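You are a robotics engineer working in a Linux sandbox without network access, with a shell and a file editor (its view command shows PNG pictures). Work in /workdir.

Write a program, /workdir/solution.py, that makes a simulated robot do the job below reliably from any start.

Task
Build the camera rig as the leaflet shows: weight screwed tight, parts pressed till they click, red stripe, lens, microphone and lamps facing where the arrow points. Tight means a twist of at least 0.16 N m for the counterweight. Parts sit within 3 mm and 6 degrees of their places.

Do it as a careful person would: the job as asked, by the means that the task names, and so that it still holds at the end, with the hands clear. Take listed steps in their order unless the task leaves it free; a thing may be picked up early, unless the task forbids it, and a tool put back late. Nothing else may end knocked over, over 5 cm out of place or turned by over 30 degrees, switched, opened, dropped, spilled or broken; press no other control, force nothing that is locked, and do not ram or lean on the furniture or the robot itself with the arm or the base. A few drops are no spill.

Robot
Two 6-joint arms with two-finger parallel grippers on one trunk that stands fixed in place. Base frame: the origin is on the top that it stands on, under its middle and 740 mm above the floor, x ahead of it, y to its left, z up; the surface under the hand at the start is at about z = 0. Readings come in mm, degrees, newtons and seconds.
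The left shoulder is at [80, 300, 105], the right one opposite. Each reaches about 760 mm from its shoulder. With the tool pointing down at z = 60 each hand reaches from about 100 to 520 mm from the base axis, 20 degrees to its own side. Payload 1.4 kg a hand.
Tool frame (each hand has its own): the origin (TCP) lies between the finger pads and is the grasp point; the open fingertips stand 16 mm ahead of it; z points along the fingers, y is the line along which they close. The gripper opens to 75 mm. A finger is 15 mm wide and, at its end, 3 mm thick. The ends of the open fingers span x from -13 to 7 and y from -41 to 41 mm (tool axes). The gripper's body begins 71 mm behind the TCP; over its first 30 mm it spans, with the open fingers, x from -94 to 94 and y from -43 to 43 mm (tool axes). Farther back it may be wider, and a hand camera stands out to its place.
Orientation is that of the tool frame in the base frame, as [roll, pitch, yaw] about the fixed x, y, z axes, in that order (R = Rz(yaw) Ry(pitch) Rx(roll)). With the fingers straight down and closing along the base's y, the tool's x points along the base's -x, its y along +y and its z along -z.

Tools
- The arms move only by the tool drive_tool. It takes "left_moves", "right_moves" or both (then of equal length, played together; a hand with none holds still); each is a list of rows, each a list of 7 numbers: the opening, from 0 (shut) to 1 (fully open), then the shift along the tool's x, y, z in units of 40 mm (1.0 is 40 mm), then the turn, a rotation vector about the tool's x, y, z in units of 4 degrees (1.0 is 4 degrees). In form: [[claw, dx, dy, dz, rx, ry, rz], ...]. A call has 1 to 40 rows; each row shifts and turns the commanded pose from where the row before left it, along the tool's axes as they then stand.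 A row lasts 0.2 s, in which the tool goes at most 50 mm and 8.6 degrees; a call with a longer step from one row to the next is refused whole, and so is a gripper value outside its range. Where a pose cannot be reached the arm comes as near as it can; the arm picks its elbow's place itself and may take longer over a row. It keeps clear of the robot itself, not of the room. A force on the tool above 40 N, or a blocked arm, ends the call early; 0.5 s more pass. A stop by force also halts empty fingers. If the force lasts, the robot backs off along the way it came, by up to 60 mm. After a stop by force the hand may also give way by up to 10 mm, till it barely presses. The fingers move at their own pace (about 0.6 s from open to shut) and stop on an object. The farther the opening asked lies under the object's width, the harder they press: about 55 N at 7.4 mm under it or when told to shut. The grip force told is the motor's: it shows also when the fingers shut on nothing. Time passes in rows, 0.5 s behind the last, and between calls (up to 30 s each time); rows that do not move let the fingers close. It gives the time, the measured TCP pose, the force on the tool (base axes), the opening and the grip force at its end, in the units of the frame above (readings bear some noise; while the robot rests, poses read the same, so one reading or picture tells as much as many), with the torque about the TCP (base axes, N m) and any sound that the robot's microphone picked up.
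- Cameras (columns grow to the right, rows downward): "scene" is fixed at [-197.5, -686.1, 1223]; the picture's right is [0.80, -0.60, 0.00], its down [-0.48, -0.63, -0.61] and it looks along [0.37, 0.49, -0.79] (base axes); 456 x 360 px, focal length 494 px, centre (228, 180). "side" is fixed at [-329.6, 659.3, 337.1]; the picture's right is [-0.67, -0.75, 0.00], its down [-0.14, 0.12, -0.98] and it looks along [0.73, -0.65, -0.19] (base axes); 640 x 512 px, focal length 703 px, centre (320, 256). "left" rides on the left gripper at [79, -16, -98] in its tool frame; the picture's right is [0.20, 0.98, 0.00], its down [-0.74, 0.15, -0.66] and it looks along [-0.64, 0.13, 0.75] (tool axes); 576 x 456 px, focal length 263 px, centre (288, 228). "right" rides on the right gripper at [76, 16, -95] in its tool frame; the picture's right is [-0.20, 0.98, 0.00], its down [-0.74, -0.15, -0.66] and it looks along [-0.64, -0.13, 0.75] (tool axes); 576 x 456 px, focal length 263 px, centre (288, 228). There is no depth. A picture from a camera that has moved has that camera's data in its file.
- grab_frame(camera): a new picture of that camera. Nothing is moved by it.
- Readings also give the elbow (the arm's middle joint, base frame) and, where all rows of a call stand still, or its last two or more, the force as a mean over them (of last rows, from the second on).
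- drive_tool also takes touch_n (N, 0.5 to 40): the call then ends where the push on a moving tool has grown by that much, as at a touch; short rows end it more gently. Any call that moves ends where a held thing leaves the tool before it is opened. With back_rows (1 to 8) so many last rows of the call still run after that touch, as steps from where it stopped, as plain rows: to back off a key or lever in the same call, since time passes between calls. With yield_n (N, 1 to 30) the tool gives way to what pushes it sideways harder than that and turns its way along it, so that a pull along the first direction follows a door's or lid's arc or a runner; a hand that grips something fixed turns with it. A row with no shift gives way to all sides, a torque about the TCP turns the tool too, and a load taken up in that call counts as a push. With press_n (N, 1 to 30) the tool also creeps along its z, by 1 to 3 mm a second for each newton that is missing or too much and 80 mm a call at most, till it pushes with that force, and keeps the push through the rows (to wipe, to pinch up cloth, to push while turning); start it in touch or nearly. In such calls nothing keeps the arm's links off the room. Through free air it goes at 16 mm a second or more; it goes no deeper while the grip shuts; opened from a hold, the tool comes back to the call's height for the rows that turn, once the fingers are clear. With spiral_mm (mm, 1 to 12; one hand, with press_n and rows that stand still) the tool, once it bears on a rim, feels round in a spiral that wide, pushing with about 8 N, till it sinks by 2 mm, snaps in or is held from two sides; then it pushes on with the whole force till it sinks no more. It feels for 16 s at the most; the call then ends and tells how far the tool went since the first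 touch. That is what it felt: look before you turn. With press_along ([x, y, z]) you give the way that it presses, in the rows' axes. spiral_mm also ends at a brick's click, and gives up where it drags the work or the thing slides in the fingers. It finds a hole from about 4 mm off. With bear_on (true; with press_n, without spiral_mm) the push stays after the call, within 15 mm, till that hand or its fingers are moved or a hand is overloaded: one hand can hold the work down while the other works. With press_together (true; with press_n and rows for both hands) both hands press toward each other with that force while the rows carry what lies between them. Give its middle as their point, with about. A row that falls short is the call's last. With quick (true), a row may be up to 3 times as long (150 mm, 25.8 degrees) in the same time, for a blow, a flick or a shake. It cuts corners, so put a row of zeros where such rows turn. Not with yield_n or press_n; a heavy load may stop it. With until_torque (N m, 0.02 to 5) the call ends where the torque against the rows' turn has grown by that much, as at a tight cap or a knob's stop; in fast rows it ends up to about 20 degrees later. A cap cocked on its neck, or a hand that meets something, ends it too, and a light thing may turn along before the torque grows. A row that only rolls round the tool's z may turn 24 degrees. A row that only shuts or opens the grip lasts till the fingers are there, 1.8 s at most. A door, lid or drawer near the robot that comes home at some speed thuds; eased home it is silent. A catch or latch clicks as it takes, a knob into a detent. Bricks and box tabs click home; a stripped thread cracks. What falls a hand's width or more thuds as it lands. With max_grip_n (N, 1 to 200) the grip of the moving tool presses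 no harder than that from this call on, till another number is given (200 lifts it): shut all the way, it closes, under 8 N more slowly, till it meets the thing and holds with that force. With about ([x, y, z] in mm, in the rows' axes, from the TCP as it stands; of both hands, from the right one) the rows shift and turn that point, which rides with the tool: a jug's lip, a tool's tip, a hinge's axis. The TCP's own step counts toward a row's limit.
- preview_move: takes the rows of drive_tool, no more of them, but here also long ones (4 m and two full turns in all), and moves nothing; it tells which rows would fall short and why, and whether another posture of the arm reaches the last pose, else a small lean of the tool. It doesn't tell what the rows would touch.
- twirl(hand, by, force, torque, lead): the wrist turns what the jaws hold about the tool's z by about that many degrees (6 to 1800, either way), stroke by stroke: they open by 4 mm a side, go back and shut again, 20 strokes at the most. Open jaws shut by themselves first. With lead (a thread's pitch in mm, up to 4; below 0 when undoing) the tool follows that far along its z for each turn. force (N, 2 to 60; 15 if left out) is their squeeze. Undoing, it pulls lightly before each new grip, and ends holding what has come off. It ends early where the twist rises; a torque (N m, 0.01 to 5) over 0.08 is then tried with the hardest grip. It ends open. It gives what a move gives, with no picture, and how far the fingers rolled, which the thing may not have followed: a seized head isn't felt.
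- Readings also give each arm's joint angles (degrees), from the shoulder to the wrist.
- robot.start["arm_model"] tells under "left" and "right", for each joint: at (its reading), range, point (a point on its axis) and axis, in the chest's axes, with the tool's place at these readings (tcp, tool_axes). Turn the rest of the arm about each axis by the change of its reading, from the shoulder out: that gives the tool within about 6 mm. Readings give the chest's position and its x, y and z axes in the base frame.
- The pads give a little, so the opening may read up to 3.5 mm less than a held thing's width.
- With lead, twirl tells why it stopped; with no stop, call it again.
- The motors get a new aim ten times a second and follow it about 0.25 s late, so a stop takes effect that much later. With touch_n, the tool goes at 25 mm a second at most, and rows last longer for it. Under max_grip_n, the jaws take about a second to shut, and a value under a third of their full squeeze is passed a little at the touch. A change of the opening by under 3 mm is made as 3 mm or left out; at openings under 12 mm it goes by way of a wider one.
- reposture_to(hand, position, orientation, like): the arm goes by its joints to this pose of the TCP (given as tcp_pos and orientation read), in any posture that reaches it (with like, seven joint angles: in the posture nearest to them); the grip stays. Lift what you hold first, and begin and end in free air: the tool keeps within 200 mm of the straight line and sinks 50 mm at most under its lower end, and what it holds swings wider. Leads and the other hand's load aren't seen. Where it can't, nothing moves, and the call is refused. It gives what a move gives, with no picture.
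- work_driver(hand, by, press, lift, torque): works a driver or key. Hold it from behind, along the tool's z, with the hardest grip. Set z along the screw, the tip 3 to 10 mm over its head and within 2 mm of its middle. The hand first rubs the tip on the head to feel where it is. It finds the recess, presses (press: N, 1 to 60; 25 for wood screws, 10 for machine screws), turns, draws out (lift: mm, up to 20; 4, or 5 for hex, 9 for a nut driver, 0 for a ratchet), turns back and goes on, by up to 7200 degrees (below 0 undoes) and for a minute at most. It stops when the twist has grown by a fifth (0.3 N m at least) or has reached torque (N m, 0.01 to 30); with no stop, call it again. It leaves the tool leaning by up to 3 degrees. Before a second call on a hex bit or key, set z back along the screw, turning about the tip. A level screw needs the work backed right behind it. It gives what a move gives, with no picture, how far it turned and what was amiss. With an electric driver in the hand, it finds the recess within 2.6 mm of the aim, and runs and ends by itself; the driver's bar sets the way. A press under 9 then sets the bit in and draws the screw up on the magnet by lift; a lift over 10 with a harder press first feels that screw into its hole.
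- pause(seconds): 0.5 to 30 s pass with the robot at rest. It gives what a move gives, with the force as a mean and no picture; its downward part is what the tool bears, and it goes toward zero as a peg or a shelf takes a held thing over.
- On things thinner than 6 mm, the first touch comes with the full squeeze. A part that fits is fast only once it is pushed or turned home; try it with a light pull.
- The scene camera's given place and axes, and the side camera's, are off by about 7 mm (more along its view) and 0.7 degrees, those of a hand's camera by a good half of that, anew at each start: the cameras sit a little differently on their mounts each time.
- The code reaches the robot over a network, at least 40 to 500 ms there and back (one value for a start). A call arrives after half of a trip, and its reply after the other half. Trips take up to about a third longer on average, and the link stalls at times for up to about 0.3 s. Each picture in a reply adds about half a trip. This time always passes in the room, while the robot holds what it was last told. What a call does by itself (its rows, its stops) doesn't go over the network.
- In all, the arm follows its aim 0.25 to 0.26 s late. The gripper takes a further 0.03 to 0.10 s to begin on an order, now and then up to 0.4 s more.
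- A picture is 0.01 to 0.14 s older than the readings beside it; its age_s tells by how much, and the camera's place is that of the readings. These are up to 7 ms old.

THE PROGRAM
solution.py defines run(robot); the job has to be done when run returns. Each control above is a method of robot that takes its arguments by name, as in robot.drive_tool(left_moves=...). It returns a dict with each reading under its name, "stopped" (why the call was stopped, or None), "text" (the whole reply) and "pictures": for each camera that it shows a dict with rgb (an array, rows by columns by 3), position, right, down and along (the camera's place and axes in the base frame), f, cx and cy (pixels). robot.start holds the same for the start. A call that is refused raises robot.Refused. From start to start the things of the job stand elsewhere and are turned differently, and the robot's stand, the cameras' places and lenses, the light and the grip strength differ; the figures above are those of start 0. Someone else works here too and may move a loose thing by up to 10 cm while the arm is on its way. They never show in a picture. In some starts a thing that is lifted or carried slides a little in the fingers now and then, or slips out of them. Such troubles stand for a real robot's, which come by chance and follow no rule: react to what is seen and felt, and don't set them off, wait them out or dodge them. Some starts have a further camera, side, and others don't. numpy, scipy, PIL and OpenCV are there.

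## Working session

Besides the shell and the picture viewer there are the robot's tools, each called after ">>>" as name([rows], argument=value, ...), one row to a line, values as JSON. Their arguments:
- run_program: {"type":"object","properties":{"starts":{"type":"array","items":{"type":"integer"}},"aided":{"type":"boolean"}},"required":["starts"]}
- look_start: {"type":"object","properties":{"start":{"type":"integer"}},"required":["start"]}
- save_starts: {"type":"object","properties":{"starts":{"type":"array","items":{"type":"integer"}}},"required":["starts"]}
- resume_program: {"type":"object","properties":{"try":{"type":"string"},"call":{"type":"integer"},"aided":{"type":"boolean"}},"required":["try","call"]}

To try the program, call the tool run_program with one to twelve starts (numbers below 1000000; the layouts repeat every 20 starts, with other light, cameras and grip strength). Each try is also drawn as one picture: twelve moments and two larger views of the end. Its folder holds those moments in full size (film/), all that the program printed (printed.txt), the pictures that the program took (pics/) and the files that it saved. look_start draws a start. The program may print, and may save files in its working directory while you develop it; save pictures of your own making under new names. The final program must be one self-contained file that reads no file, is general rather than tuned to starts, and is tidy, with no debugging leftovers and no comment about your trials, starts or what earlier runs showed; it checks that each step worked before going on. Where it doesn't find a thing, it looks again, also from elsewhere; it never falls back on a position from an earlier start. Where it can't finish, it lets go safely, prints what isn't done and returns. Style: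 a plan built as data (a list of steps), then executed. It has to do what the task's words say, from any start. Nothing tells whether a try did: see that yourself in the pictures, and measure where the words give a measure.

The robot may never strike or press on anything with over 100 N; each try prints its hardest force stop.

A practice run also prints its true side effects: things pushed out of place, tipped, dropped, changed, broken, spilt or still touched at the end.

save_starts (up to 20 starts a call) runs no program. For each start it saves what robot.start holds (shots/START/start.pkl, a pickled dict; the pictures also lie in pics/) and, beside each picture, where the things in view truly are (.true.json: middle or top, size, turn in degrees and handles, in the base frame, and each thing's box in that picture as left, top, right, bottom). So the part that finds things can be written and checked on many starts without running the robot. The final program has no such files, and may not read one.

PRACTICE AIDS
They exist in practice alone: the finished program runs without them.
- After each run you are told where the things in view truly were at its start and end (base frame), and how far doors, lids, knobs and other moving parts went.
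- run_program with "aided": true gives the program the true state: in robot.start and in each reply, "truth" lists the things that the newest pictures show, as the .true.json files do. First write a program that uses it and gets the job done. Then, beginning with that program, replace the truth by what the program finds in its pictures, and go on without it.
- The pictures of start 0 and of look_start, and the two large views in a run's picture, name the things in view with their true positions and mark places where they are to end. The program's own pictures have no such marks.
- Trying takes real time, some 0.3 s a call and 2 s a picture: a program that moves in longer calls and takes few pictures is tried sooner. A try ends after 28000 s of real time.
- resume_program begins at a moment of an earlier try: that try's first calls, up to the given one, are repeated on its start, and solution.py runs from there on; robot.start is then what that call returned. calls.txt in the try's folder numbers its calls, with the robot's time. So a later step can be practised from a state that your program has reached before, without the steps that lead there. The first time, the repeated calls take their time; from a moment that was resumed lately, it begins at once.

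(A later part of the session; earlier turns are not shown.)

```bash
cd /workdir && ls && wc -l src/*.py && cat build.sh sets.sh x6.py && cat src/l_job.py
```

```text
ba.py
build.sh
build0.sh
cal.py
crop.py
devlib.py
dims.py
e1.py
e2.py
e3.py
e4.py
e5.py
e6.py
e7.py
e8.py
ed.py
fake.py
kin.py
lib0.py
lib1.py
load.py
mont.py
o1.txt
o2.txt
pics
rec.py
rp.py
runs
sets.sh
shots
solution.py
src
src_v1
src_v2
src_v3
start0
t1.py
t10.py
t11.py
t12.py
t13.py
t14.py
t15.py
t16.py
t17.py
t18.py
t19.py
t2.py
t20.py
t21.py
t22.py
t23.py
t24.py
t25.py
t26.py
t27.py
t28.py
t29.py
t3.py
t30.py
t31.py
t32.py
t33.py
t34.py
t35.py
t36.py
t37.py
t38.py
t39.py
t4.py
t40.py
t5.py
t6.py
t7.py
t8.py
t9.py
tr.sh
truthworld.py
v
vtools.py
x1.py
x2.py
x3.py
x4.py
x5.py
x6.py
x7.py
   133 src/a_geometry.py
   171 src/b_shapes.py
   136 src/c_parts.py
   191 src/d_vision.py
   217 src/e_arm.py
   219 src/f_world.py
   282 src/g_search.py
   155 src/h_planning.py
   134 src/i_motion.py
   182 src/j_eyes.py
   170 src/k_legs.py
   440 src/l_job.py
  2430 total
cat src/*.py devlib.py rec.py $@ > solution.py
ALL="016_start100 016_start101 016_start102 016_start103 016_start104 017_start105 016_start106 017_start107 016_start108 016_start109 017_start110 017_start111 017_start112 017_start113 017_start114 017_start115 017_start116 017_start117 017_start118 017_start119 007_start0 007_start3 008_start1 015_start1 015_start2"
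export OMP_NUM_THREADS=1 OPENBLAS_NUM_THREADS=1
def run(robot): dev_run(robot)


# ---------------------------------------------------------------- handling parts

SLOT_DEPTH = 12.0


class Handling:
    """Takes, carries, hands over and puts down bodies."""

    def __init__(self, robot):
        self.world, self.parts = World(robot), make_parts()
        self.hands = Hands(robot, self.world)
        self.eyes = Eyes(self.world, self.hands, self.parts)
        self.foot, self.board, self.stand = [self.new_body(kind) for kind in ('foot', 'board', 'stand')]
        self.shunned = []

    def new_body(self, kind):
        return self.world.new_body(kind, self.parts[kind])

    def sunk(self, body):
        """How deep a loose body stands in a slot."""
        return SLOT_DEPTH if body.name == 'filter' and not body.held and body.place()[2, 2] > 0.9 else 0.0

    def mover(self, body):
        return Mover(self.world, body, self.sunk(body), self.shunned)

    def way_out(self, body, leg, tool):
        """How wide the fingers can open at a pose of the tool, and two poses on their way out from there."""
        room, narrow = Room(self.world, leg.arm, [body], alone=True), leg.arm.hand_balls(leg.grip.opening(0))
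        stages, clear = room.ways_out(tool[None], narrow, leg.rises)
        return leg.grip.opening(min(clear[0] + 2, room.arm_clearance(leg.arm.solve(tool[None]), narrow)[0])), stages[:, 0]

    def back_off(self, body, leg):
        """Opens the fingers and takes the hand away from the body."""
        opening, stages = self.way_out(body, leg, leg.arm.place())
        self.hands.grip(leg.arm, opening)
        self.hands.line(leg.arm, stages[0], 7)
        self.hands.line(leg.arm, stages[1])

    def reach(self, body, leg):
        """Brings the open hand round the body, looking on the way. False if the body has moved too far for that."""
        arm, hands, planned = leg.arm, self.hands, body.place()
        arm.claw, stages = self.way_out(body, leg, planned @ leg.take)
        near, far = inv(planned) @ stages
        hands.travel(arm, arm.solve(planned @ far))
        self.eyes.check([arm], [body])
        if body.part.stray(planned, body.place()) > 8:
            return False
        hands.line(arm, body.place() @ near)
        hands.settle(arm, body.place() @ near, 2, 1)
        hands.settle(arm, body.place() @ leg.take, 1.2, 3)
        return True

    def pinch(self, body, leg):
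        """Shuts the fingers on the body, which then lies square between them."""
        arm, arm.grip = leg.arm, leg.grip
        self.hands.grip(arm, 0, max_grip_n=200)
        if not max(leg.grip.width - 5, 1) < arm.opening < leg.grip.width + 3:
            missed = Setback(f'the fingers shut to {arm.opening:.1f} mm on the {body.name}')
            self.shunned.append((arm, leg.grip))
            self.world.doubt(body)
            self.back_off(body, leg)
            raise missed
        T, point, axis = inv(arm.place()) @ body.place(), leg.hold[:3, 3], leg.hold[:3, 1]
        T = turned(T, turn_between(T[:3, :3] @ axis, EY), apply(T, point))
        self.world.put(body, shifted(T, -apply(T, point)[1] * EY), IN_HAND, arm)

    def lift(self, body, depth):
        """Draws a held body straight up out of that depth, and clear."""
        arm, start = body.parent, body.parent.place()
        if depth:
            self.hands.shift(arm, (depth + 2) * EZ)
        self.hands.line(arm, arm.eased(shifted(start, (depth + LIFT) * EZ)), 8)
        self.eyes.check([arm], [body])

    def take(self, body, leg):
        depth = self.sunk(body)
        self.hands.make_way(leg.arm)
        if self.reach(body, leg):
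            self.pinch(body, leg)
            self.lift(body, depth)

    def hand_over(self, body, leg):
        giver, place = leg.arm, self.mover(body).meeting(leg)
        if place is None:
            raise Setback(f'there is no room to hand the {body.name} over')
        self.hands.make_way(giver)
        self.hands.travel(giver, giver.solve(place @ leg.hold))
        if self.reach(body, leg.next):
            self.pinch(body, leg.next)
            self.hands.grip(giver, leg.grip.opening(6))
            self.hands.line(giver, giver.place() @ pose(-BACK_OFF * EZ))
            self.hands.park(giver)
            self.eyes.check([leg.next.arm], [body])

    def hover(self, body, base, T, height):
        """The tool's pose that has the held body at a height over the pose T on a base."""
        return shifted(base.place() @ T, height * EZ) @ inv(body.T)

    def height(self, body, base, T):
        return (inv(base.place() @ T) @ body.place())[2, 3]

    def line_up(self, body, leg, base, T, depth):
        """Carries the held body to just over a place on a base and lines it up by the sight of both hands.

        Returns the arms that watch, or nothing if the body has slid too far in the fingers on the way."""
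        arm, hands, root = leg.arm, self.hands, self.stand if base is self.stand else self.foot
        hands.make_way(arm)
        hands.travel(arm, arm.solve(arm.eased(self.hover(body, base, T, depth + LIFT))))
        points = body.part.skin.points[::3]
        points = apply(base.place() @ T, points[points[:, 2] < 45] * (0.5, 1, 1) + (0, 0, depth))
        tool = self.hover(body, base, T, 0)
        arms = self.eyes.join(arm, points, [tool, self.way_out(body, leg, tool)[1][1]])
        self.eyes.check(arms, [root, body])
        if max(gap(inv(body.T), leg.hold)) > 5 or gap(tool, self.hover(body, base, T, 0))[0] > 12:
            return None
        for _ in range(3):
            hands.settle(arm, self.hover(body, base, T, depth + 4), 1.5, 3, body.T[:3, 3])
            self.eyes.check(arms, [body])
            if gap(arm.place(), self.hover(body, base, T, depth + 4))[0] < 3:
                return arms
        return None

    def enter(self, body, base, T, depth):
        """Gets a lined up body over the rim of its peg or slot: straight down, or else by feeling round."""
        arm, hands = body.parent, self.hands
        hands.settle(arm, self.hover(body, base, T, depth + 2), 0.7, 6, body.T[:3, 3])
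        hands.shift(arm, (depth - 7 - self.height(body, base, T)) * EZ, 1.5)
        if self.height(body, base, T) > depth - 5 and not self.world.clicked():
            hands.shift(arm, 2 * EZ)
            hands.feel_round(arm)

    def slide_in(self, body, base, T, depth):
        """Lets a lined up filter down into a slot, to its bottom."""
        self.enter(body, base, T, depth)
        self.hands.push(body.parent, body.place()[:3, 3], 10, self.height(body, base, T) + 5, 3)
        if self.height(body, base, T) > 4:
            self.withdraw(body, base, T, depth, 'did not go into its slot')

    def withdraw(self, body, base, T, depth, why):
        self.shunned.append((body.parent, body.parent.grip))
        self.lift(body, max(depth - self.height(body, base, T), 0))
        raise Miss(f'the {body.name} {why}')

    def let_go(self, body, leg, base, T):
        self.world.put(body, T, SEATED if base else FLAT, base)
        self.back_off(body, leg)

    def put_down(self, body, leg):
        arm, hands = leg.arm, self.hands
        if body.name == 'filter' and leg.place[2, 2] > 0.9:
            T = inv(self.stand.place()) @ leg.place
            if not self.line_up(body, leg, self.stand, T, SLOT_DEPTH):
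                return
            self.slide_in(body, self.stand, T, SLOT_DEPTH)
            self.let_go(body, leg, self.stand, T)
        else:
            hands.make_way(arm)
            hands.travel(arm, arm.solve(arm.eased(shifted(leg.place, LIFT * EZ) @ inv(body.T))))
            self.eyes.check([arm], [body])
            if max(gap(inv(body.T), leg.hold)) > 5:
                return
            hands.settle(arm, shifted(leg.place, 5 * EZ) @ inv(body.T), 2, 2, body.T[:3, 3])
            hands.shift(arm, (leg.place[2, 3] - 2.5 - body.place()[2, 3]) * EZ, 2)
            self.let_go(body, leg, None, leg.place)
        self.eyes.check([arm], [body])


# ---------------------------------------------------------------- the job


class Step:
    """One line of the plan. A part goes onto an earlier one, at a seat in that one's frame, this deep."""

    def __init__(self, action, name, kind=None, onto=None, seat=(0, 0, 0), depth=0.0):
        self.action, self.name, self.kind, self.onto = action, name, kind, onto
        self.seat, self.depth = pose(seat), depth


PLAN = [
    Step('find', 'parts'),
    Step('mount', 'counterweight', 'weight', 'foot', (0, 62, 23), 8.0),
    Step('tighten', 'counterweight', 'weight', 'foot', (0, 62, 17)),
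    Step('press', 'column', 'column', 'foot', (0, -15, 17), 18.3),
    Step('press', 'cross rail', 'rail', 'column', (0, 0, 99.7), 10.0),
    Step('press', 'camera', 'camera', 'cross rail', (0, 0, 16.1), 8.4),
    Step('press', 'microphone', 'microphone', 'camera', (0, -0.4, 65.4), 8.1),
    Step('press', 'first lamp', 'lamp', 'cross rail', (115, 0, 16.1), 11.7),
    Step('press', 'second lamp', 'lamp', 'cross rail', (-115, 0, 16.1), 11.7),
    Step('slide', 'first filter', 'filter', 'first lamp', (0, -6.7, 43.8), 44.0),
    Step('slide', 'second filter', 'filter', 'second lamp', (0, -6.7, 43.8), 44.0),
    Step('inspect', 'rig'),
]
TRIES = 7
THREAD_PITCH = 1.5


class Job(Handling):
    """Carries out the plan. Each action is a method that takes its step, and raises a setback if it did not work."""

    def __init__(self, robot):
        super().__init__(robot)
        self.fitted, self.done = {'foot': self.foot}, []

    def todo(self):
        return [step for step in PLAN if step not in self.done]

    def loose(self):
        return [body for body in self.world.bodies if len(body.part.grasps) and body not in self.fitted.values()]

    def site(self):
        """The box on the table that the rail will stand over."""
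        return self.foot.place() @ pose((0, -15, 0)), (-140, -15, 0), (140, 15, 100)

    def seat(self, step):
        return self.fitted[step.onto].place() @ step.seat

    def find(self, step):
        world, eyes = self.world, self.eyes
        for arm in world.arms if not eyes.rounds else ():
            self.hands.follow(arm, [arm.joints(), HOME, mirrored(arm, PARKED)])
        views = eyes.look_round()
        eyes.calibrate(views, self.foot, self.board)
        if not self.foot.found:
            raise Miss('the foot and its board were not found')
        for slot in SLOTS:
            world.put(self.new_body('filter'), pose(slot), spread((1.5, 1.5, 0.3), 1), self.stand)
        for kind in ('leaflet', 'laundry tub', 'towel tub', 'napkin tub'):
            eyes.find(self.new_body(kind), views)
        eyes.find(self.stand, views)
        for kind in ('column', 'rail', 'camera', 'lamp', 'lamp', 'microphone', 'weight'):
            eyes.find(self.new_body(kind), views)
        for body in self.loose():
            if not body.found:
                world.doubt(body)

    def tidying(self, step):
        """A body that is in the hand or on the site for no reason, with a leg that puts it aside; or None."""
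        others = [body for body in self.loose() if body.found and body.name not in (step.kind, 'filter')]
        if step.kind == 'rail' and not any(map(self.world.held_by, self.world.arms)):
            T, low, high = self.site()
            points = [apply(inv(T) @ body.place(), body.part.balls[:, :3]) for body in others]
            others = [body for body, p in zip(others, points) if np.maximum(low - p, p - high)[:, :2].max(1).min() < 12]
        else:
            others = [body for body in others if body.held]
        for body in others:
            mover = self.mover(body)
            leg = mover.leg(mover.aside(self.site()))
            if np.isfinite(leg.cost):
                return body, leg
        return None

    def next_leg(self, step):
        """The body to use for a step, and its next leg."""
        bodies, options = [body for body in self.loose() if body.name == step.kind], []
        for body in [body for body in bodies if body.held] or [body for body in bodies if body.found]:
            slots = None
            if step.kind == 'filter':
                places = [self.stand.place() @ pose(slot) for slot in SLOTS if self.stand.found]
                others = [other.place()[:3, 3] for other in bodies if other is not body and other.found]
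                slots = Target([T for T in places if all(norm(T[:3, 3] - p) > 10 for p in others)], SLOT_DEPTH)
            options.append((body, self.mover(body).towards(Target([self.seat(step)], step.depth), self.site(), slots)))
        if not options or np.isinf(min(leg.cost for _, leg in options)):
            for body in bodies:
                self.world.doubt(body)
            raise Setback(f'no way was found to bring the {step.name}' if options else f'the {step.name} was not found')
        return min(options, key=lambda option: option[1].cost)

    def fetch(self, step, rim=0.0):
        """Brings a step's part to just over its seat and the rim there. Returns it, its last leg and who watches."""
        for _ in range(16):
            body, leg = self.tidying(step) or self.next_leg(step)
            self.world.rename(body, leg.like)
            if body.parent is not leg.arm:
                self.take(body, leg)
            elif leg.next:
                self.hand_over(body, leg)
            elif not leg.last:
                self.put_down(body, leg)
            else:
                arms = self.line_up(body, leg, self.fitted[step.onto], step.seat, step.depth + rim)
                if arms:
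                    self.world.heard = ''
                    return body, leg, arms
        raise Setback(f'the {step.name} could not be brought to its seat')

    def leave(self, step, body, leg, arms):
        """Lets go of a part at its seat, and sees that it stays there."""
        base = self.fitted[step.onto]
        self.world.loosen(self.foot, FLAT / 2)
        self.let_go(body, leg, base, step.seat)
        views = self.eyes.check(arms, [self.foot])
        if step.action != 'press' and not (self.eyes.follow(body, views, LEANING) and body.part.stray(body.T, step.seat) < 5):
            self.world.put(body, body.place(), LEANING)
            self.world.doubt(body)
            raise Setback(f'the {step.name} did not stay at its seat')
        self.world.put(body, step.seat, SEATED, base)
        self.fitted[step.name] = body

    def mount(self, step):
        """Sets the counterweight onto its stud, down to where the thread begins."""
        body, leg, arms = self.fetch(step)
        self.enter(body, self.foot, step.seat, step.depth)
        if self.height(body, self.foot, step.seat) > step.depth - 5:
            self.withdraw(body, self.foot, step.seat, step.depth, 'did not go over its stud')
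        self.leave(step, body, leg, arms)

    def longest_stroke(self, body):
        """The leg whose hand can turn the counterweight farthest, and its poses on the way in the weight's frame."""
        grasp = np.argmin(body.part.grasps[:, 2, 2] + 0.01 * body.part.costs)
        turns, best = np.array([pose(R=rot(EZ, -yaw)) @ body.part.grasps[grasp] for yaw in range(0, 720, 6)]), (None, [])
        for arm in self.world.arms:
            tools = arm.eased(body.place() @ turns)
            q = arm.solve(tools)
            room = Room(self.world, arm, [body], alone=True).arm_clearance(q, arm.hand_balls(60))
            runs, count = ndimage.label((arm.margin(q) > 2) & (tools[:, 2, 2] < -0.998) & (room > 2))
            best = max([best] + [(arm, turns[runs == k + 1]) for k in range(count)], key=lambda run: len(run[1]))
        arm, turns = best
        if len(turns) < 6:
            raise Setback('there is no room to turn the counterweight')
        return Leg(0, arm, body.part, grasp, np.eye(4), turns[0]), turns[:40]

    def resists(self, arm):
        """Whether the gripped counterweight withstands a short, firm turn."""
        for _ in range(4):
            start = arm.place()
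            reply = self.hands.line(arm, turned(start, rot(EZ, -1.5), start[:3, 3]))
            note('   TEST', round(np.degrees(difference(start, arm.place())[5]), 2), reply[f'{arm.name}_moment'], reply[f'{arm.name}_grip_force'])
            if reply[f'{arm.name}_moment'][2] > 0.38:
                return True
        return False

    def tighten(self, step):
        """Screws the counterweight down, stroke by stroke."""
        body, hands = self.fitted[step.name], self.hands
        leg, turns = self.longest_stroke(body)
        arm, tight, rolled = leg.arm, False, 0
        hands.make_way(arm)
        if not self.reach(body, leg):
            raise Setback('the counterweight has moved')
        while not tight and rolled < 2400:
            hands.grip(arm, 0)
            if abs(arm.opening - leg.grip.width) > 3:
                break
            hands.drive(arm, arm.eased(shifted(body.place(), -EZ) @ turns[:-1]), until_torque=0.4)
            tight = self.resists(arm)
            reached = int(np.argmin([gap(arm.place(), T)[1] for T in body.place() @ turns]))
            rolled += 6 * max(reached, 5)
            body.T[2, 3] = max(body.T[2, 3] - THREAD_PITCH * reached / 60, step.seat[2, 3])
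            hands.grip(arm, 60)
            if not tight:
                hands.drive(arm, arm.eased(body.place() @ turns[reached::-1]))
                hands.settle(arm, arm.eased(body.place() @ turns[0]), 1.5, 2)
        self.back_off(body, leg)
        self.world.loosen(self.foot, FLAT)
        self.eyes.check([arm], [self.foot])
        if not tight:
            self.world.doubt(body)
            raise Setback('the counterweight did not get tight')
        self.world.put(body, step.seat, SEATED, self.foot)

    def press(self, step):
        body, leg, arms = self.fetch(step)
        base = self.fitted[step.onto]
        self.enter(body, base, step.seat, step.depth)
        self.hands.push(leg.arm, self.seat(step)[:3, 3], 34, self.height(body, base, step.seat) + 12, enough=self.world.clicked)
        if not self.world.clicked():
            self.withdraw(body, base, step.seat, step.depth, 'did not click')
        self.leave(step, body, leg, arms)

    def slide(self, step):
        body, leg, arms = self.fetch(step, 8)
        self.slide_in(body, self.fitted[step.onto], step.seat, step.depth)
        self.leave(step, body, leg, arms)

    def inspect(self, step):
        """Looks the rig over from both sides, and takes the hands clear."""
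        world, views = self.world, []
        points = np.array([body.middle() for body in self.fitted.values()])
        for arm in world.arms:
            self.hands.make_way(arm)
            if self.eyes.go_to(arm, self.eyes.viewpoints(arm, points, EY, Room(world, arm))[:9:3]):
                views.append(self.eyes.view(arm))
            self.hands.park(arm)
        for name, body in self.fitted.items():
            if Finder(world, views, body).denies(body.place()):
                world.doubt(body)
                raise Setback(f'the {name} was not seen at its seat')

    def recover(self):
        """Finds everything afresh, and takes up again the steps of parts that have come off."""
        steps = [step for step in self.todo() if step.onto in self.fitted]
        for arm in self.world.arms:
            self.hands.rise(arm)
        self.eyes.look_again(lambda body: self.seat(steps[0]) if steps and steps[0].kind == body.name and self.foot.found else None)
        for name, body in list(self.fitted.items()):
            if body.parent is None and body is not self.foot:
                del self.fitted[name]
                self.done = [step for step in self.done if step.name != name]
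        if not self.foot.found:
            raise Setback('the foot was not found')

    def retire(self):
        """Puts down whatever is held and takes the hands clear."""
        for arm in self.world.arms:
            for _ in range(3):
                try:
                    body = self.world.held_by(arm)
                    if body:
                        mover = self.mover(body)
                        leg = min((mover.leg(Target(mover.free_places(R, self.site()))) for R in SIDES_DOWN), key=lambda leg: leg.cost)
                        if np.isfinite(leg.cost):
                            self.world.rename(body, leg.like)
                            self.put_down(body, leg)
                    self.hands.rise(arm)
                    self.hands.park(arm)
                except Setback as setback:
                    print(f'While leaving off: {setback}.')

    def work(self):
        setbacks, unsure = [], False
        while self.todo() and setbacks.count(self.todo()[0]) < TRIES:
            try:
                if unsure or self.world.doubted:
                    self.recover()
                step, unsure = self.todo()[0], False
                getattr(self, step.action)(step)
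                self.done.append(step)
            except (Setback, self.world.robot.Refused) as setback:
                print(f'Setback: {setback}.')
                setbacks.append(self.todo()[0])
                unsure = bool(self.done) and not isinstance(setback, Miss)
        self.retire()
        for step in self.todo():
            print(f'Not done: {step.action} the {step.name}.')


def run(robot):
    Job(robot).work()
```

```bash
cd /workdir && cat src/a_geometry.py src/i_motion.py src/j_eyes.py
```

```text
import copy
import itertools

import cv2
import numpy as np
from scipy import ndimage
from scipy.spatial.transform import Rotation

# ---------------------------------------------------------------- geometry

EX, EY, EZ = np.eye(3)


def unit(v):
    v = np.asarray(v, float)
    return v / np.maximum(np.linalg.norm(v, axis=-1, keepdims=True), 1e-12)


def norm(v):
    return float(np.linalg.norm(v))


def cross(a, b):
    a, b = np.asarray(a), np.asarray(b)
    return np.stack([a[..., 1] * b[..., 2] - a[..., 2] * b[..., 1],
                     a[..., 2] * b[..., 0] - a[..., 0] * b[..., 2],
                     a[..., 0] * b[..., 1] - a[..., 1] * b[..., 0]], -1)


def exp_rot(w):
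    """Rotation matrix of a rotation vector (radians)."""
    return cv2.Rodrigues(np.asarray(w, float))[0]


def log_rot(R):
    """Rotation vector (radians) of a rotation matrix."""
    return Rotation.from_matrix(R).as_rotvec()


def rot(axis, degrees):
    return exp_rot(unit(axis) * np.radians(degrees))


def angle_between(a, b):
    return float(np.degrees(np.arccos(np.clip(unit(a) @ unit(b), -1, 1))))


def turn_between(a, b):
    """The least rotation that takes direction a to direction b."""
    axis = cross(unit(a), unit(b))
    return rot(axis, angle_between(a, b)) if norm(axis) > 1e-9 else np.eye(3)


def pose(p=(0, 0, 0), R=None):
    T = np.eye(4)
    T[:3, 3] = p
    if R is not None:
        T[:3, :3] = R
    return T


def inv(T):
    return pose(-T[:3, :3].T @ T[:3, 3], T[:3, :3].T)


def apply(T, points):
    return np.asarray(points, float) @ T[:3, :3].T + T[:3, 3]


def shifted(T, by):
    return pose(T[:3, 3] + by, T[:3, :3])


def turned(T, R, about):
    """The pose T after the rotation R about a point, both in the outer frame."""
    return pose(about + R @ (T[:3, 3] - about), R @ T[:3, :3])


def nudged(T, step):
    """The pose T after a small shift and turn (6 numbers) in its own axes."""
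    return T @ pose(step[:3], exp_rot(step[3:]))


def difference(A, B):
    """The step that nudges pose A to pose B."""
    D = inv(A) @ B
    return np.r_[D[:3, 3], log_rot(D[:3, :3])]


def gap(A, B):
    """Distance (mm) and angle (degrees) between two poses."""
    d = difference(A, B)
    return norm(d[:3]), float(np.degrees(norm(d[3:])))


def between(A, B, share):
    return nudged(A, difference(A, B) * share)


def adjoint(T):
    """Maps a step in the axes of T to the same step in the outer frame."""
    R, (x, y, z) = T[:3, :3], T[:3, 3]
    A = np.zeros((6, 6))
    A[:3, :3] = A[3:, 3:] = R
    A[:3, 3:] = np.array([[0, -z, y], [z, 0, -x], [-y, x, 0]]) @ R
    return A


def spread(mm, degrees):
    """Six standard deviations of a pose, from those of its place and of its turn."""
    return np.r_[np.broadcast_to(mm, 3), np.radians(np.broadcast_to(degrees, 3))]


def freedom(T, frame, deviations):
    """The covariance of a step of the pose T, from deviations along and about the axes of another frame."""
    A = adjoint(inv(T) @ frame)
    return A @ np.diag(np.square(deviations)) @ A.T


def carried(T, balls):
    """Balls (x, y, z, radius) as they lie at each of the poses T."""
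    moved = np.empty(T.shape[:-2] + balls.shape, np.float32)
    moved[..., :3] = balls[:, :3] @ np.swapaxes(T[..., :3, :3], -1, -2) + T[..., None, :3, 3]
    moved[..., 3] = balls[:, 3]
    return moved


def apart(first, second):
    """The least gap between two sets of balls, or between each pair of many."""
    a, b = np.float32(first), np.float32(second)
    squares = ((a[..., :3] ** 2).sum(-1)[..., None] + (b[..., :3] ** 2).sum(-1)[..., None, :]
               - 2 * a[..., :3] @ np.swapaxes(b[..., :3], -1, -2))
    return (np.sqrt(np.maximum(squares, 0)) - a[..., 3:] - b[..., None, :, 3]).min((-1, -2))


# ---------------------------------------------------------------- moving the hands

PARKED = np.array([50, -15, 81, 84, 0, 0], float)
MIRROR = np.array([-1, 1, 1, 1, -1, -1])


def mirrored(arm, q):
    """Joint angles written for the left arm, for either arm."""
    return np.array(q, float) * (1 if arm.side > 0 else MIRROR)


class Hands:
    """Moves the tools to true poses, always from where they were last read."""

    def __init__(self, robot, world):
        self.robot, self.world = robot, world

    def rows(self, arm, steps, **options):
        """Plays steps of the tool (mm and radians, in its own axes), in as many calls as it takes."""
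        rows = [[float(v) for v in (arm.claw / FULL_OPENING, *(step[:3] / 40), *(np.degrees(step[3:]) / 4))]
                for step in steps]
        for k in range(0, len(rows), 40):
            reply = self.robot.drive_tool(**{f'{arm.name}_moves': rows[k:k + 40]}, **options)
            self.world.read(reply)
            self.notice_slips()
            if reply['stopped'] or 'out of reach' in reply['text']:
                break
        return reply

    def notice_slips(self):
        for body in self.world.known():
            if body.held and body.parent.claw == 0 and body.parent.opening < min(0.4 * body.parent.grip.width, 3):
                self.world.doubt(body)
                body.T = body.parent = None
                raise Setback(f'the {body.name} slipped out of the fingers')

    def drive(self, arm, poses, **options):
        aims = [arm.reading]
        for aim in arm.readings_for(np.array(poses)):
            start, count = aims[-1], int(1 + max(np.divide(gap(aims[-1], aim), (45, 8.2))))
            aims += [between(start, aim, (k + 1) / count) for k in range(count)]
        return self.rows(arm, list(map(difference, aims, aims[1:])), **options)

    def line(self, arm, goal, mm=12.0, **options):
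        start = arm.place()
        distance, angle = gap(start, goal)
        count = int(min(40, 1 + max(distance / mm, angle / 4)))
        return self.drive(arm, [between(start, goal, (k + 1) / count) for k in range(count)], **options)

    def shift(self, arm, by, mm=4.0):
        return self.line(arm, shifted(arm.place(), by), mm)

    def settle(self, arm, goal, mm=0.8, tries=5, point=(0, 0, 0)):
        """Creeps up on a pose until a point on the tool reads right; in height it may be three times as far off."""
        for attempt in range(tries):
            off = apply(goal, point) - apply(arm.place(), point)
            if norm(off * (1, 1, 0.33)) < mm and gap(arm.place(), goal)[1] < 1 + mm / 2:
                return
            self.line(arm, between(arm.place(), goal, 0.6 if attempt and norm(off) < 3 else 1), 4)

    def grip(self, arm, opening, **options):
        arm.claw = opening
        return self.rows(arm, [np.zeros(6)], **options)

    def push(self, arm, point, newtons, mm, pace=2.0, enough=lambda: False):
        """Takes a point on the tool straight down, by mm at most, until it bears with a force or enough(); eases off.

        The force is told from how far the soft joints trail their aim."""
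        start = arm.place()
        down = difference(*arm.readings_for(np.array([start, shifted(start, -EZ)])))
        give = difference(arm.reading, arm.lead(-EZ, point))

        def sinking(T):
            return (point - apply(T @ inv(start), point))[2]

        softness, sent = sinking(nudged(start, give)), np.zeros(6)
        aimed = sunk = load = 0.0
        while load < newtons and sunk < mm and not enough():
            aimed += pace
            aim = aimed * down + max(load - 2, 0) * (give - softness * down)
            if self.rows(arm, [(aim - sent) / 2] * 2)['stopped']:
                return
            sent, sunk = aim, sinking(arm.place())
            load = (aimed - sunk) / softness
        if load > 3:
            self.rows(arm, [((sunk - 0.15 * load) * down - sent) / 4] * 4)

    def feel_round(self, arm):
        """Lets the held thing feel for its hole from the rim."""
        along = [float(v) for v in arm.place()[:3, :3].T @ -EZ]
        if not self.rows(arm, np.zeros((6, 6)), press_n=8, press_along=along, spiral_mm=4)['stopped']:
            self.shift(arm, 3 * EZ)

    def burden(self, arm):
        """Balls that fill the hand and what it holds, in the tool's frame."""
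        held, balls = self.world.held_by(arm), arm.hand_balls(max(arm.opening, arm.claw))
        return np.r_[balls, carried(held.T, held.part.balls)] if held else balls

    def follow(self, arm, corners):
        """Goes through joint angles, slowing at each corner."""
        path = []
        for a, b in zip(corners, corners[1:]):
            steps = joint_steps(arm, a, b, 28, 7)
            path += [(2 * a + steps[0]) / 3, *steps[:-1], (2 * b + np.r_[[a], steps][-2]) / 3, b]
        if self.drive(arm, arm.tool_at(np.array(path)))['stopped']:
            self.grip(arm, arm.claw)
            raise Setback(f'the {arm.name} arm was stopped on its way')

    def travel(self, arm, goal):
        """Takes the arm to joint angles by a clear way."""
        for _ in range(3):
            self.follow(arm, Room(self.world, arm).route(goal, self.burden(arm)))
            distance, angle = gap(arm.place(), arm.tool_at(goal))
            if distance < 15 and angle < 4:
                return
        raise Setback(f'the {arm.name} arm did not get where it was sent')

    def rise(self, arm):
        """Takes a low hand straight up, if there is room for that."""
        tool = arm.place()
        if tool[2, 3] < 150:
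            q = arm.solve(arm.eased(np.array([shifted(tool, z * EZ) for z in np.linspace(0, 160 - tool[2, 3], 8)])))
            room = Room(self.world, arm).arm_clearance(q, self.burden(arm))
            if arm.margin(q[1:]).min() > 0 and room.min() > min(room[0] - 1, 5):
                self.drive(arm, arm.tool_at(q[1:]))

    def park(self, arm):
        if np.abs(arm.joints() - mirrored(arm, PARKED)).max() > 10:
            self.travel(arm, mirrored(arm, PARKED))

    def make_way(self, arm):
        self.park(self.world.other(arm))


# ---------------------------------------------------------------- looking

# Joint angles of the left arm, high above the table, from which its camera sees all of its half.
SURVEY = ((0, -10, 80, 90, 0, 0), (-45, 5, 70, 70, 40, -45), (-50, 5, 65, 60, 5, 105), (-60, -15, 80, 90, -15, 105),
          (-65, -15, 95, 80, -35, 105), (5, -10, 75, 90, 25, 95), (30, -30, 95, 80, 15, 70),
          (40, -15, 85, 90, 0, 85), (15, 0, 70, 88, 0, -60))
FLAT = spread((2, 2, 0.15), (0.08, 0.08, 1.5))
LEANING = spread(2.5, 3)
IN_HAND = spread((1.5, 0.6, 1.5), (1, 2, 1))
SLID = spread((10, 0.5, 14), (0.7, 12, 0.7))
SEATED = spread(0.4, 0.8)
SHIFTED = spread((10, 10, 0.5), (0.5, 0.5, 10))
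# A line of sight, in a hand camera's frame, that is clear of the fingers.
SIGHT = unit((0, -0.42, 1))


class Eyes:
    """Finds the bodies with the hands' cameras and keeps the world's estimate up to date."""

    def __init__(self, world, hands, parts):
        self.world, self.hands, self.parts, self.rounds = world, hands, parts, 0

    def view(self, arm, ignored=()):
        """A new view, with its camera placed by all that it shows but the ignored bodies."""
        world = self.world
        view = world.snap(arm)
        for _ in range(2 if world.known() else 0):
            feet = [body for body in world.known() if body.name == 'foot' and body not in ignored]
            shown = world.fit(view, feet, ignored)
            if sum(length * (share - 0.7) for length, share in shown.values()) >= 0:
                break
            world.unsettle(arm, spread(3, 1.2))
        return view

    def follow(self, body, views, deviations):
        """Brings a body's pose up to date, in case it has slid in the fingers or been shifted. False if it is gone."""
        T, finder = body.place(), Finder(self.world, views, body)
        found = finder.near(T, freedom(T, body.parent.place() if body.held else pose(body.middle()), deviations))
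        if finder.denies(found):
            return False
        if body.part.stray(T, found) > 2.5:
            self.world.put(body, body.T @ inv(T) @ found, IN_HAND if body.held else np.minimum(deviations, LEANING), body.parent)
        return True

    def check(self, arms, bodies, deviations=SHIFTED):
        """Looks with these arms at bodies that may have moved, and raises a setback if any loose body is gone."""
        world = self.world
        views = [self.view(arm, [body for body in bodies if body.held]) for arm in arms]
        gone = [body for body in bodies if not self.follow(body, views, SLID if body.held else deviations) and not body.held]
        for view in views:
            gone += [body for body, (length, share) in world.fit(view).items()
                     if length > 25 and share < 0.35 and body.parent is None and body.name != 'board'
                     and body not in bodies and not self.follow(body, views, SHIFTED)]
        for body in gone:
            world.doubt(body)
        if gone:
            raise Setback(f'the {gone[0].name} is not where it was')
        return views

    def viewpoints(self, arm, points, across, room):
        """Joint angles, the best first, from which a camera sees the points from the side of another line of sight."""
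        world, chance, count = self.world, np.random.default_rng(self.rounds), 20000
        cameras = np.tile(np.eye(4), (count, 1, 1))
        cameras[:, :3, :3] = Rotation.from_quat(chance.normal(size=(count, 4))).as_matrix()
        ways, distances = cameras[:, :3, :3] @ SIGHT, chance.uniform(150, 330, count)
        cameras[:, :3, 3] = points.mean(0) - distances[:, None] * ways
        q = arm.solve(cameras @ inv(arm.mount))
        costs = distances / 150 - 1.5 * ways[:, 2] + 1.5 * np.abs(ways @ unit(across * (1, 1, 0)))
        index = np.flatnonzero((arm.margin(q) > 5) & (ways[:, 2] < -0.1) & (ways[:, 2] > -0.85))
        if len(index):
            index = index[room.arm_clearance(q[index], self.hands.burden(arm)) > 20]
        index = index[np.argsort(costs[index])[:120]]
        balls, scene = world.other(arm).balls(), [(body.shape, body.place()) for body in world.known()]
        for k in index:
            eye = cameras[k, :3, 3]
            along = unit(points - eye) @ (balls[:, :3] - eye).T
            hidden = (((balls[:, :3] - eye) ** 2).sum(1) - along ** 2 < (balls[:, 3] + 8) ** 2).any(1)
            depth = cast(points - eye, [(shape, shifted(T, -eye)) for shape, T in scene])[0]
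            costs[k] += 6 * (hidden | (depth < 0.85)).mean()
        return q[index[np.argsort(costs[index])]]

    def go_to(self, arm, stations):
        """Takes the arm to the first of these joint angles that there is a clear way to. False if there is none."""
        for q in stations:
            try:
                corners = Room(self.world, arm).route(q, self.hands.burden(arm))
            except Setback:
                continue
            self.hands.follow(arm, corners)
            return True
        return False

    def join(self, worker, points, tools):
        """Brings the other arm's camera to watch points, clear of the worker's coming poses. Returns who sees them."""
        helper = self.world.other(worker)
        helper.claw, room = 0, Room(self.world, helper)
        for q in worker.solve(np.array(tools)):
            room.add_arm(worker, q)
        stations = self.viewpoints(helper, points, points.mean(0) - (worker.place() @ worker.mount)[:3, 3], room)
        return [worker, helper] if self.go_to(helper, stations[:9:3]) else [worker]

    def look_round(self, places=()):
        """Views of the whole table, each time from a little elsewhere, and more of these places on it."""
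        world, hands, views = self.world, self.hands, []
        chance = np.random.default_rng(self.rounds)
        ring = np.array([rot(EZ, yaw) @ (70, 0, 25) for yaw in range(0, 360, 30)])
        for arm in world.arms:
            hands.make_way(arm)
            arm.claw, room = 0, Room(world, arm)
            room.add(pose(), (-900, -900, 0), (900, 900, 100), 0)
            stations = mirrored(arm, SURVEY)
            if self.rounds:
                stations += chance.normal(0, (6, 2, 2, 2, 6, 8), stations.shape)
                stations = stations[(arm.margin(stations) > 0) & (room.arm_clearance(stations, hands.burden(arm)) > 15)]
            extra = [self.viewpoints(arm, ring + place * (1, 1, 0), across, room)[:2] for place in places for across in (EX, EY)]
            for options in [*stations[:, None], *extra]:
                if self.go_to(arm, options):
                    views.append(self.view(arm, world.doubted))
            hands.park(arm)
        self.rounds += 1
        self.place_cameras(views)
        return views

    def place_cameras(self, views):
        for view in views:
            self.world.mount_camera(view)

    def calibrate(self, views, foot, board):
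        """Learns the arms' errors from views of the foot, and then of the board too."""
        world, standing = self.world, [arm.reading for arm in self.world.arms]
        prior = world.cov.copy()

        def in_view(view):
            return view.sees(view.project(apply(inv(view.T) @ foot.T, foot.shape.points))).mean()

        finder = Finder(world, views, foot)
        for guess in (T for _, site in itertools.islice(finder.sites(), 3) for T in finder.candidates(site, 2)):
            world.put(foot, guess, spread((15, 15, 0.1), (0.05, 0.05, 4)))
            clear = sorted((view for view in views if in_view(view) > 0.35), key=in_view, reverse=True)
            shares = [world.fit(view, [foot]).get(foot, (0, 0))[1] for view in clear]
            if shares and np.median(shares) > 0.8:
                self.place_cameras(views)
                self.find(foot, views)
                if self.find(board, views):
                    break
            world.cov, foot.T = prior.copy(), None
            for arm in world.arms:
                arm.errors[:] = 0
        for view in sorted(views, key=in_view, reverse=True) if foot.found else ():
            world.fit(view, [foot])
        for arm, reading in zip(world.arms, standing):
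            world.stand(arm, reading)
        self.place_cameras(views)

    def find(self, body, views, guesses=()):
        """Searches the views for a body, with all that is on it, and tries the guesses too. True if it is there."""
        part, solids = body.part, self.world.solids(body)
        if len(solids) > len(part.shape.solids):
            body.part = Part(solids)
        found = Finder(self.world, views, body).search(guesses)
        body.part = part
        if found:
            self.world.put(body, found[0], FLAT if found[1] else LEANING)
        return bool(found)

    def look_again(self, seat):
        """Checks each body in new views and searches for those in doubt, which may also have come to lie at a seat."""
        world = self.world
        views = self.look_round([T[:3, 3] for T in world.doubted.values() if T is not None])
        for body in [body for body in world.bodies if body.part.exact and body.name != 'board' and not body.held]:
            T, parent, place = body.T, body.parent, body.place() if body.found else None
            if body.found and body not in world.doubted:
                if not Finder(world, views, body).denies(place) if parent else self.follow(body, views, SHIFTED):
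                    continue
            if parent is None or parent.found:
                body.T = None
                self.find(body, views, [guess for guess in (place, seat(body)) if guess is not None])
                if parent and (not body.found or body.part.stray(place, body.T) < 4):
                    world.put(body, T, SEATED, parent)
        world.doubted.clear()
```

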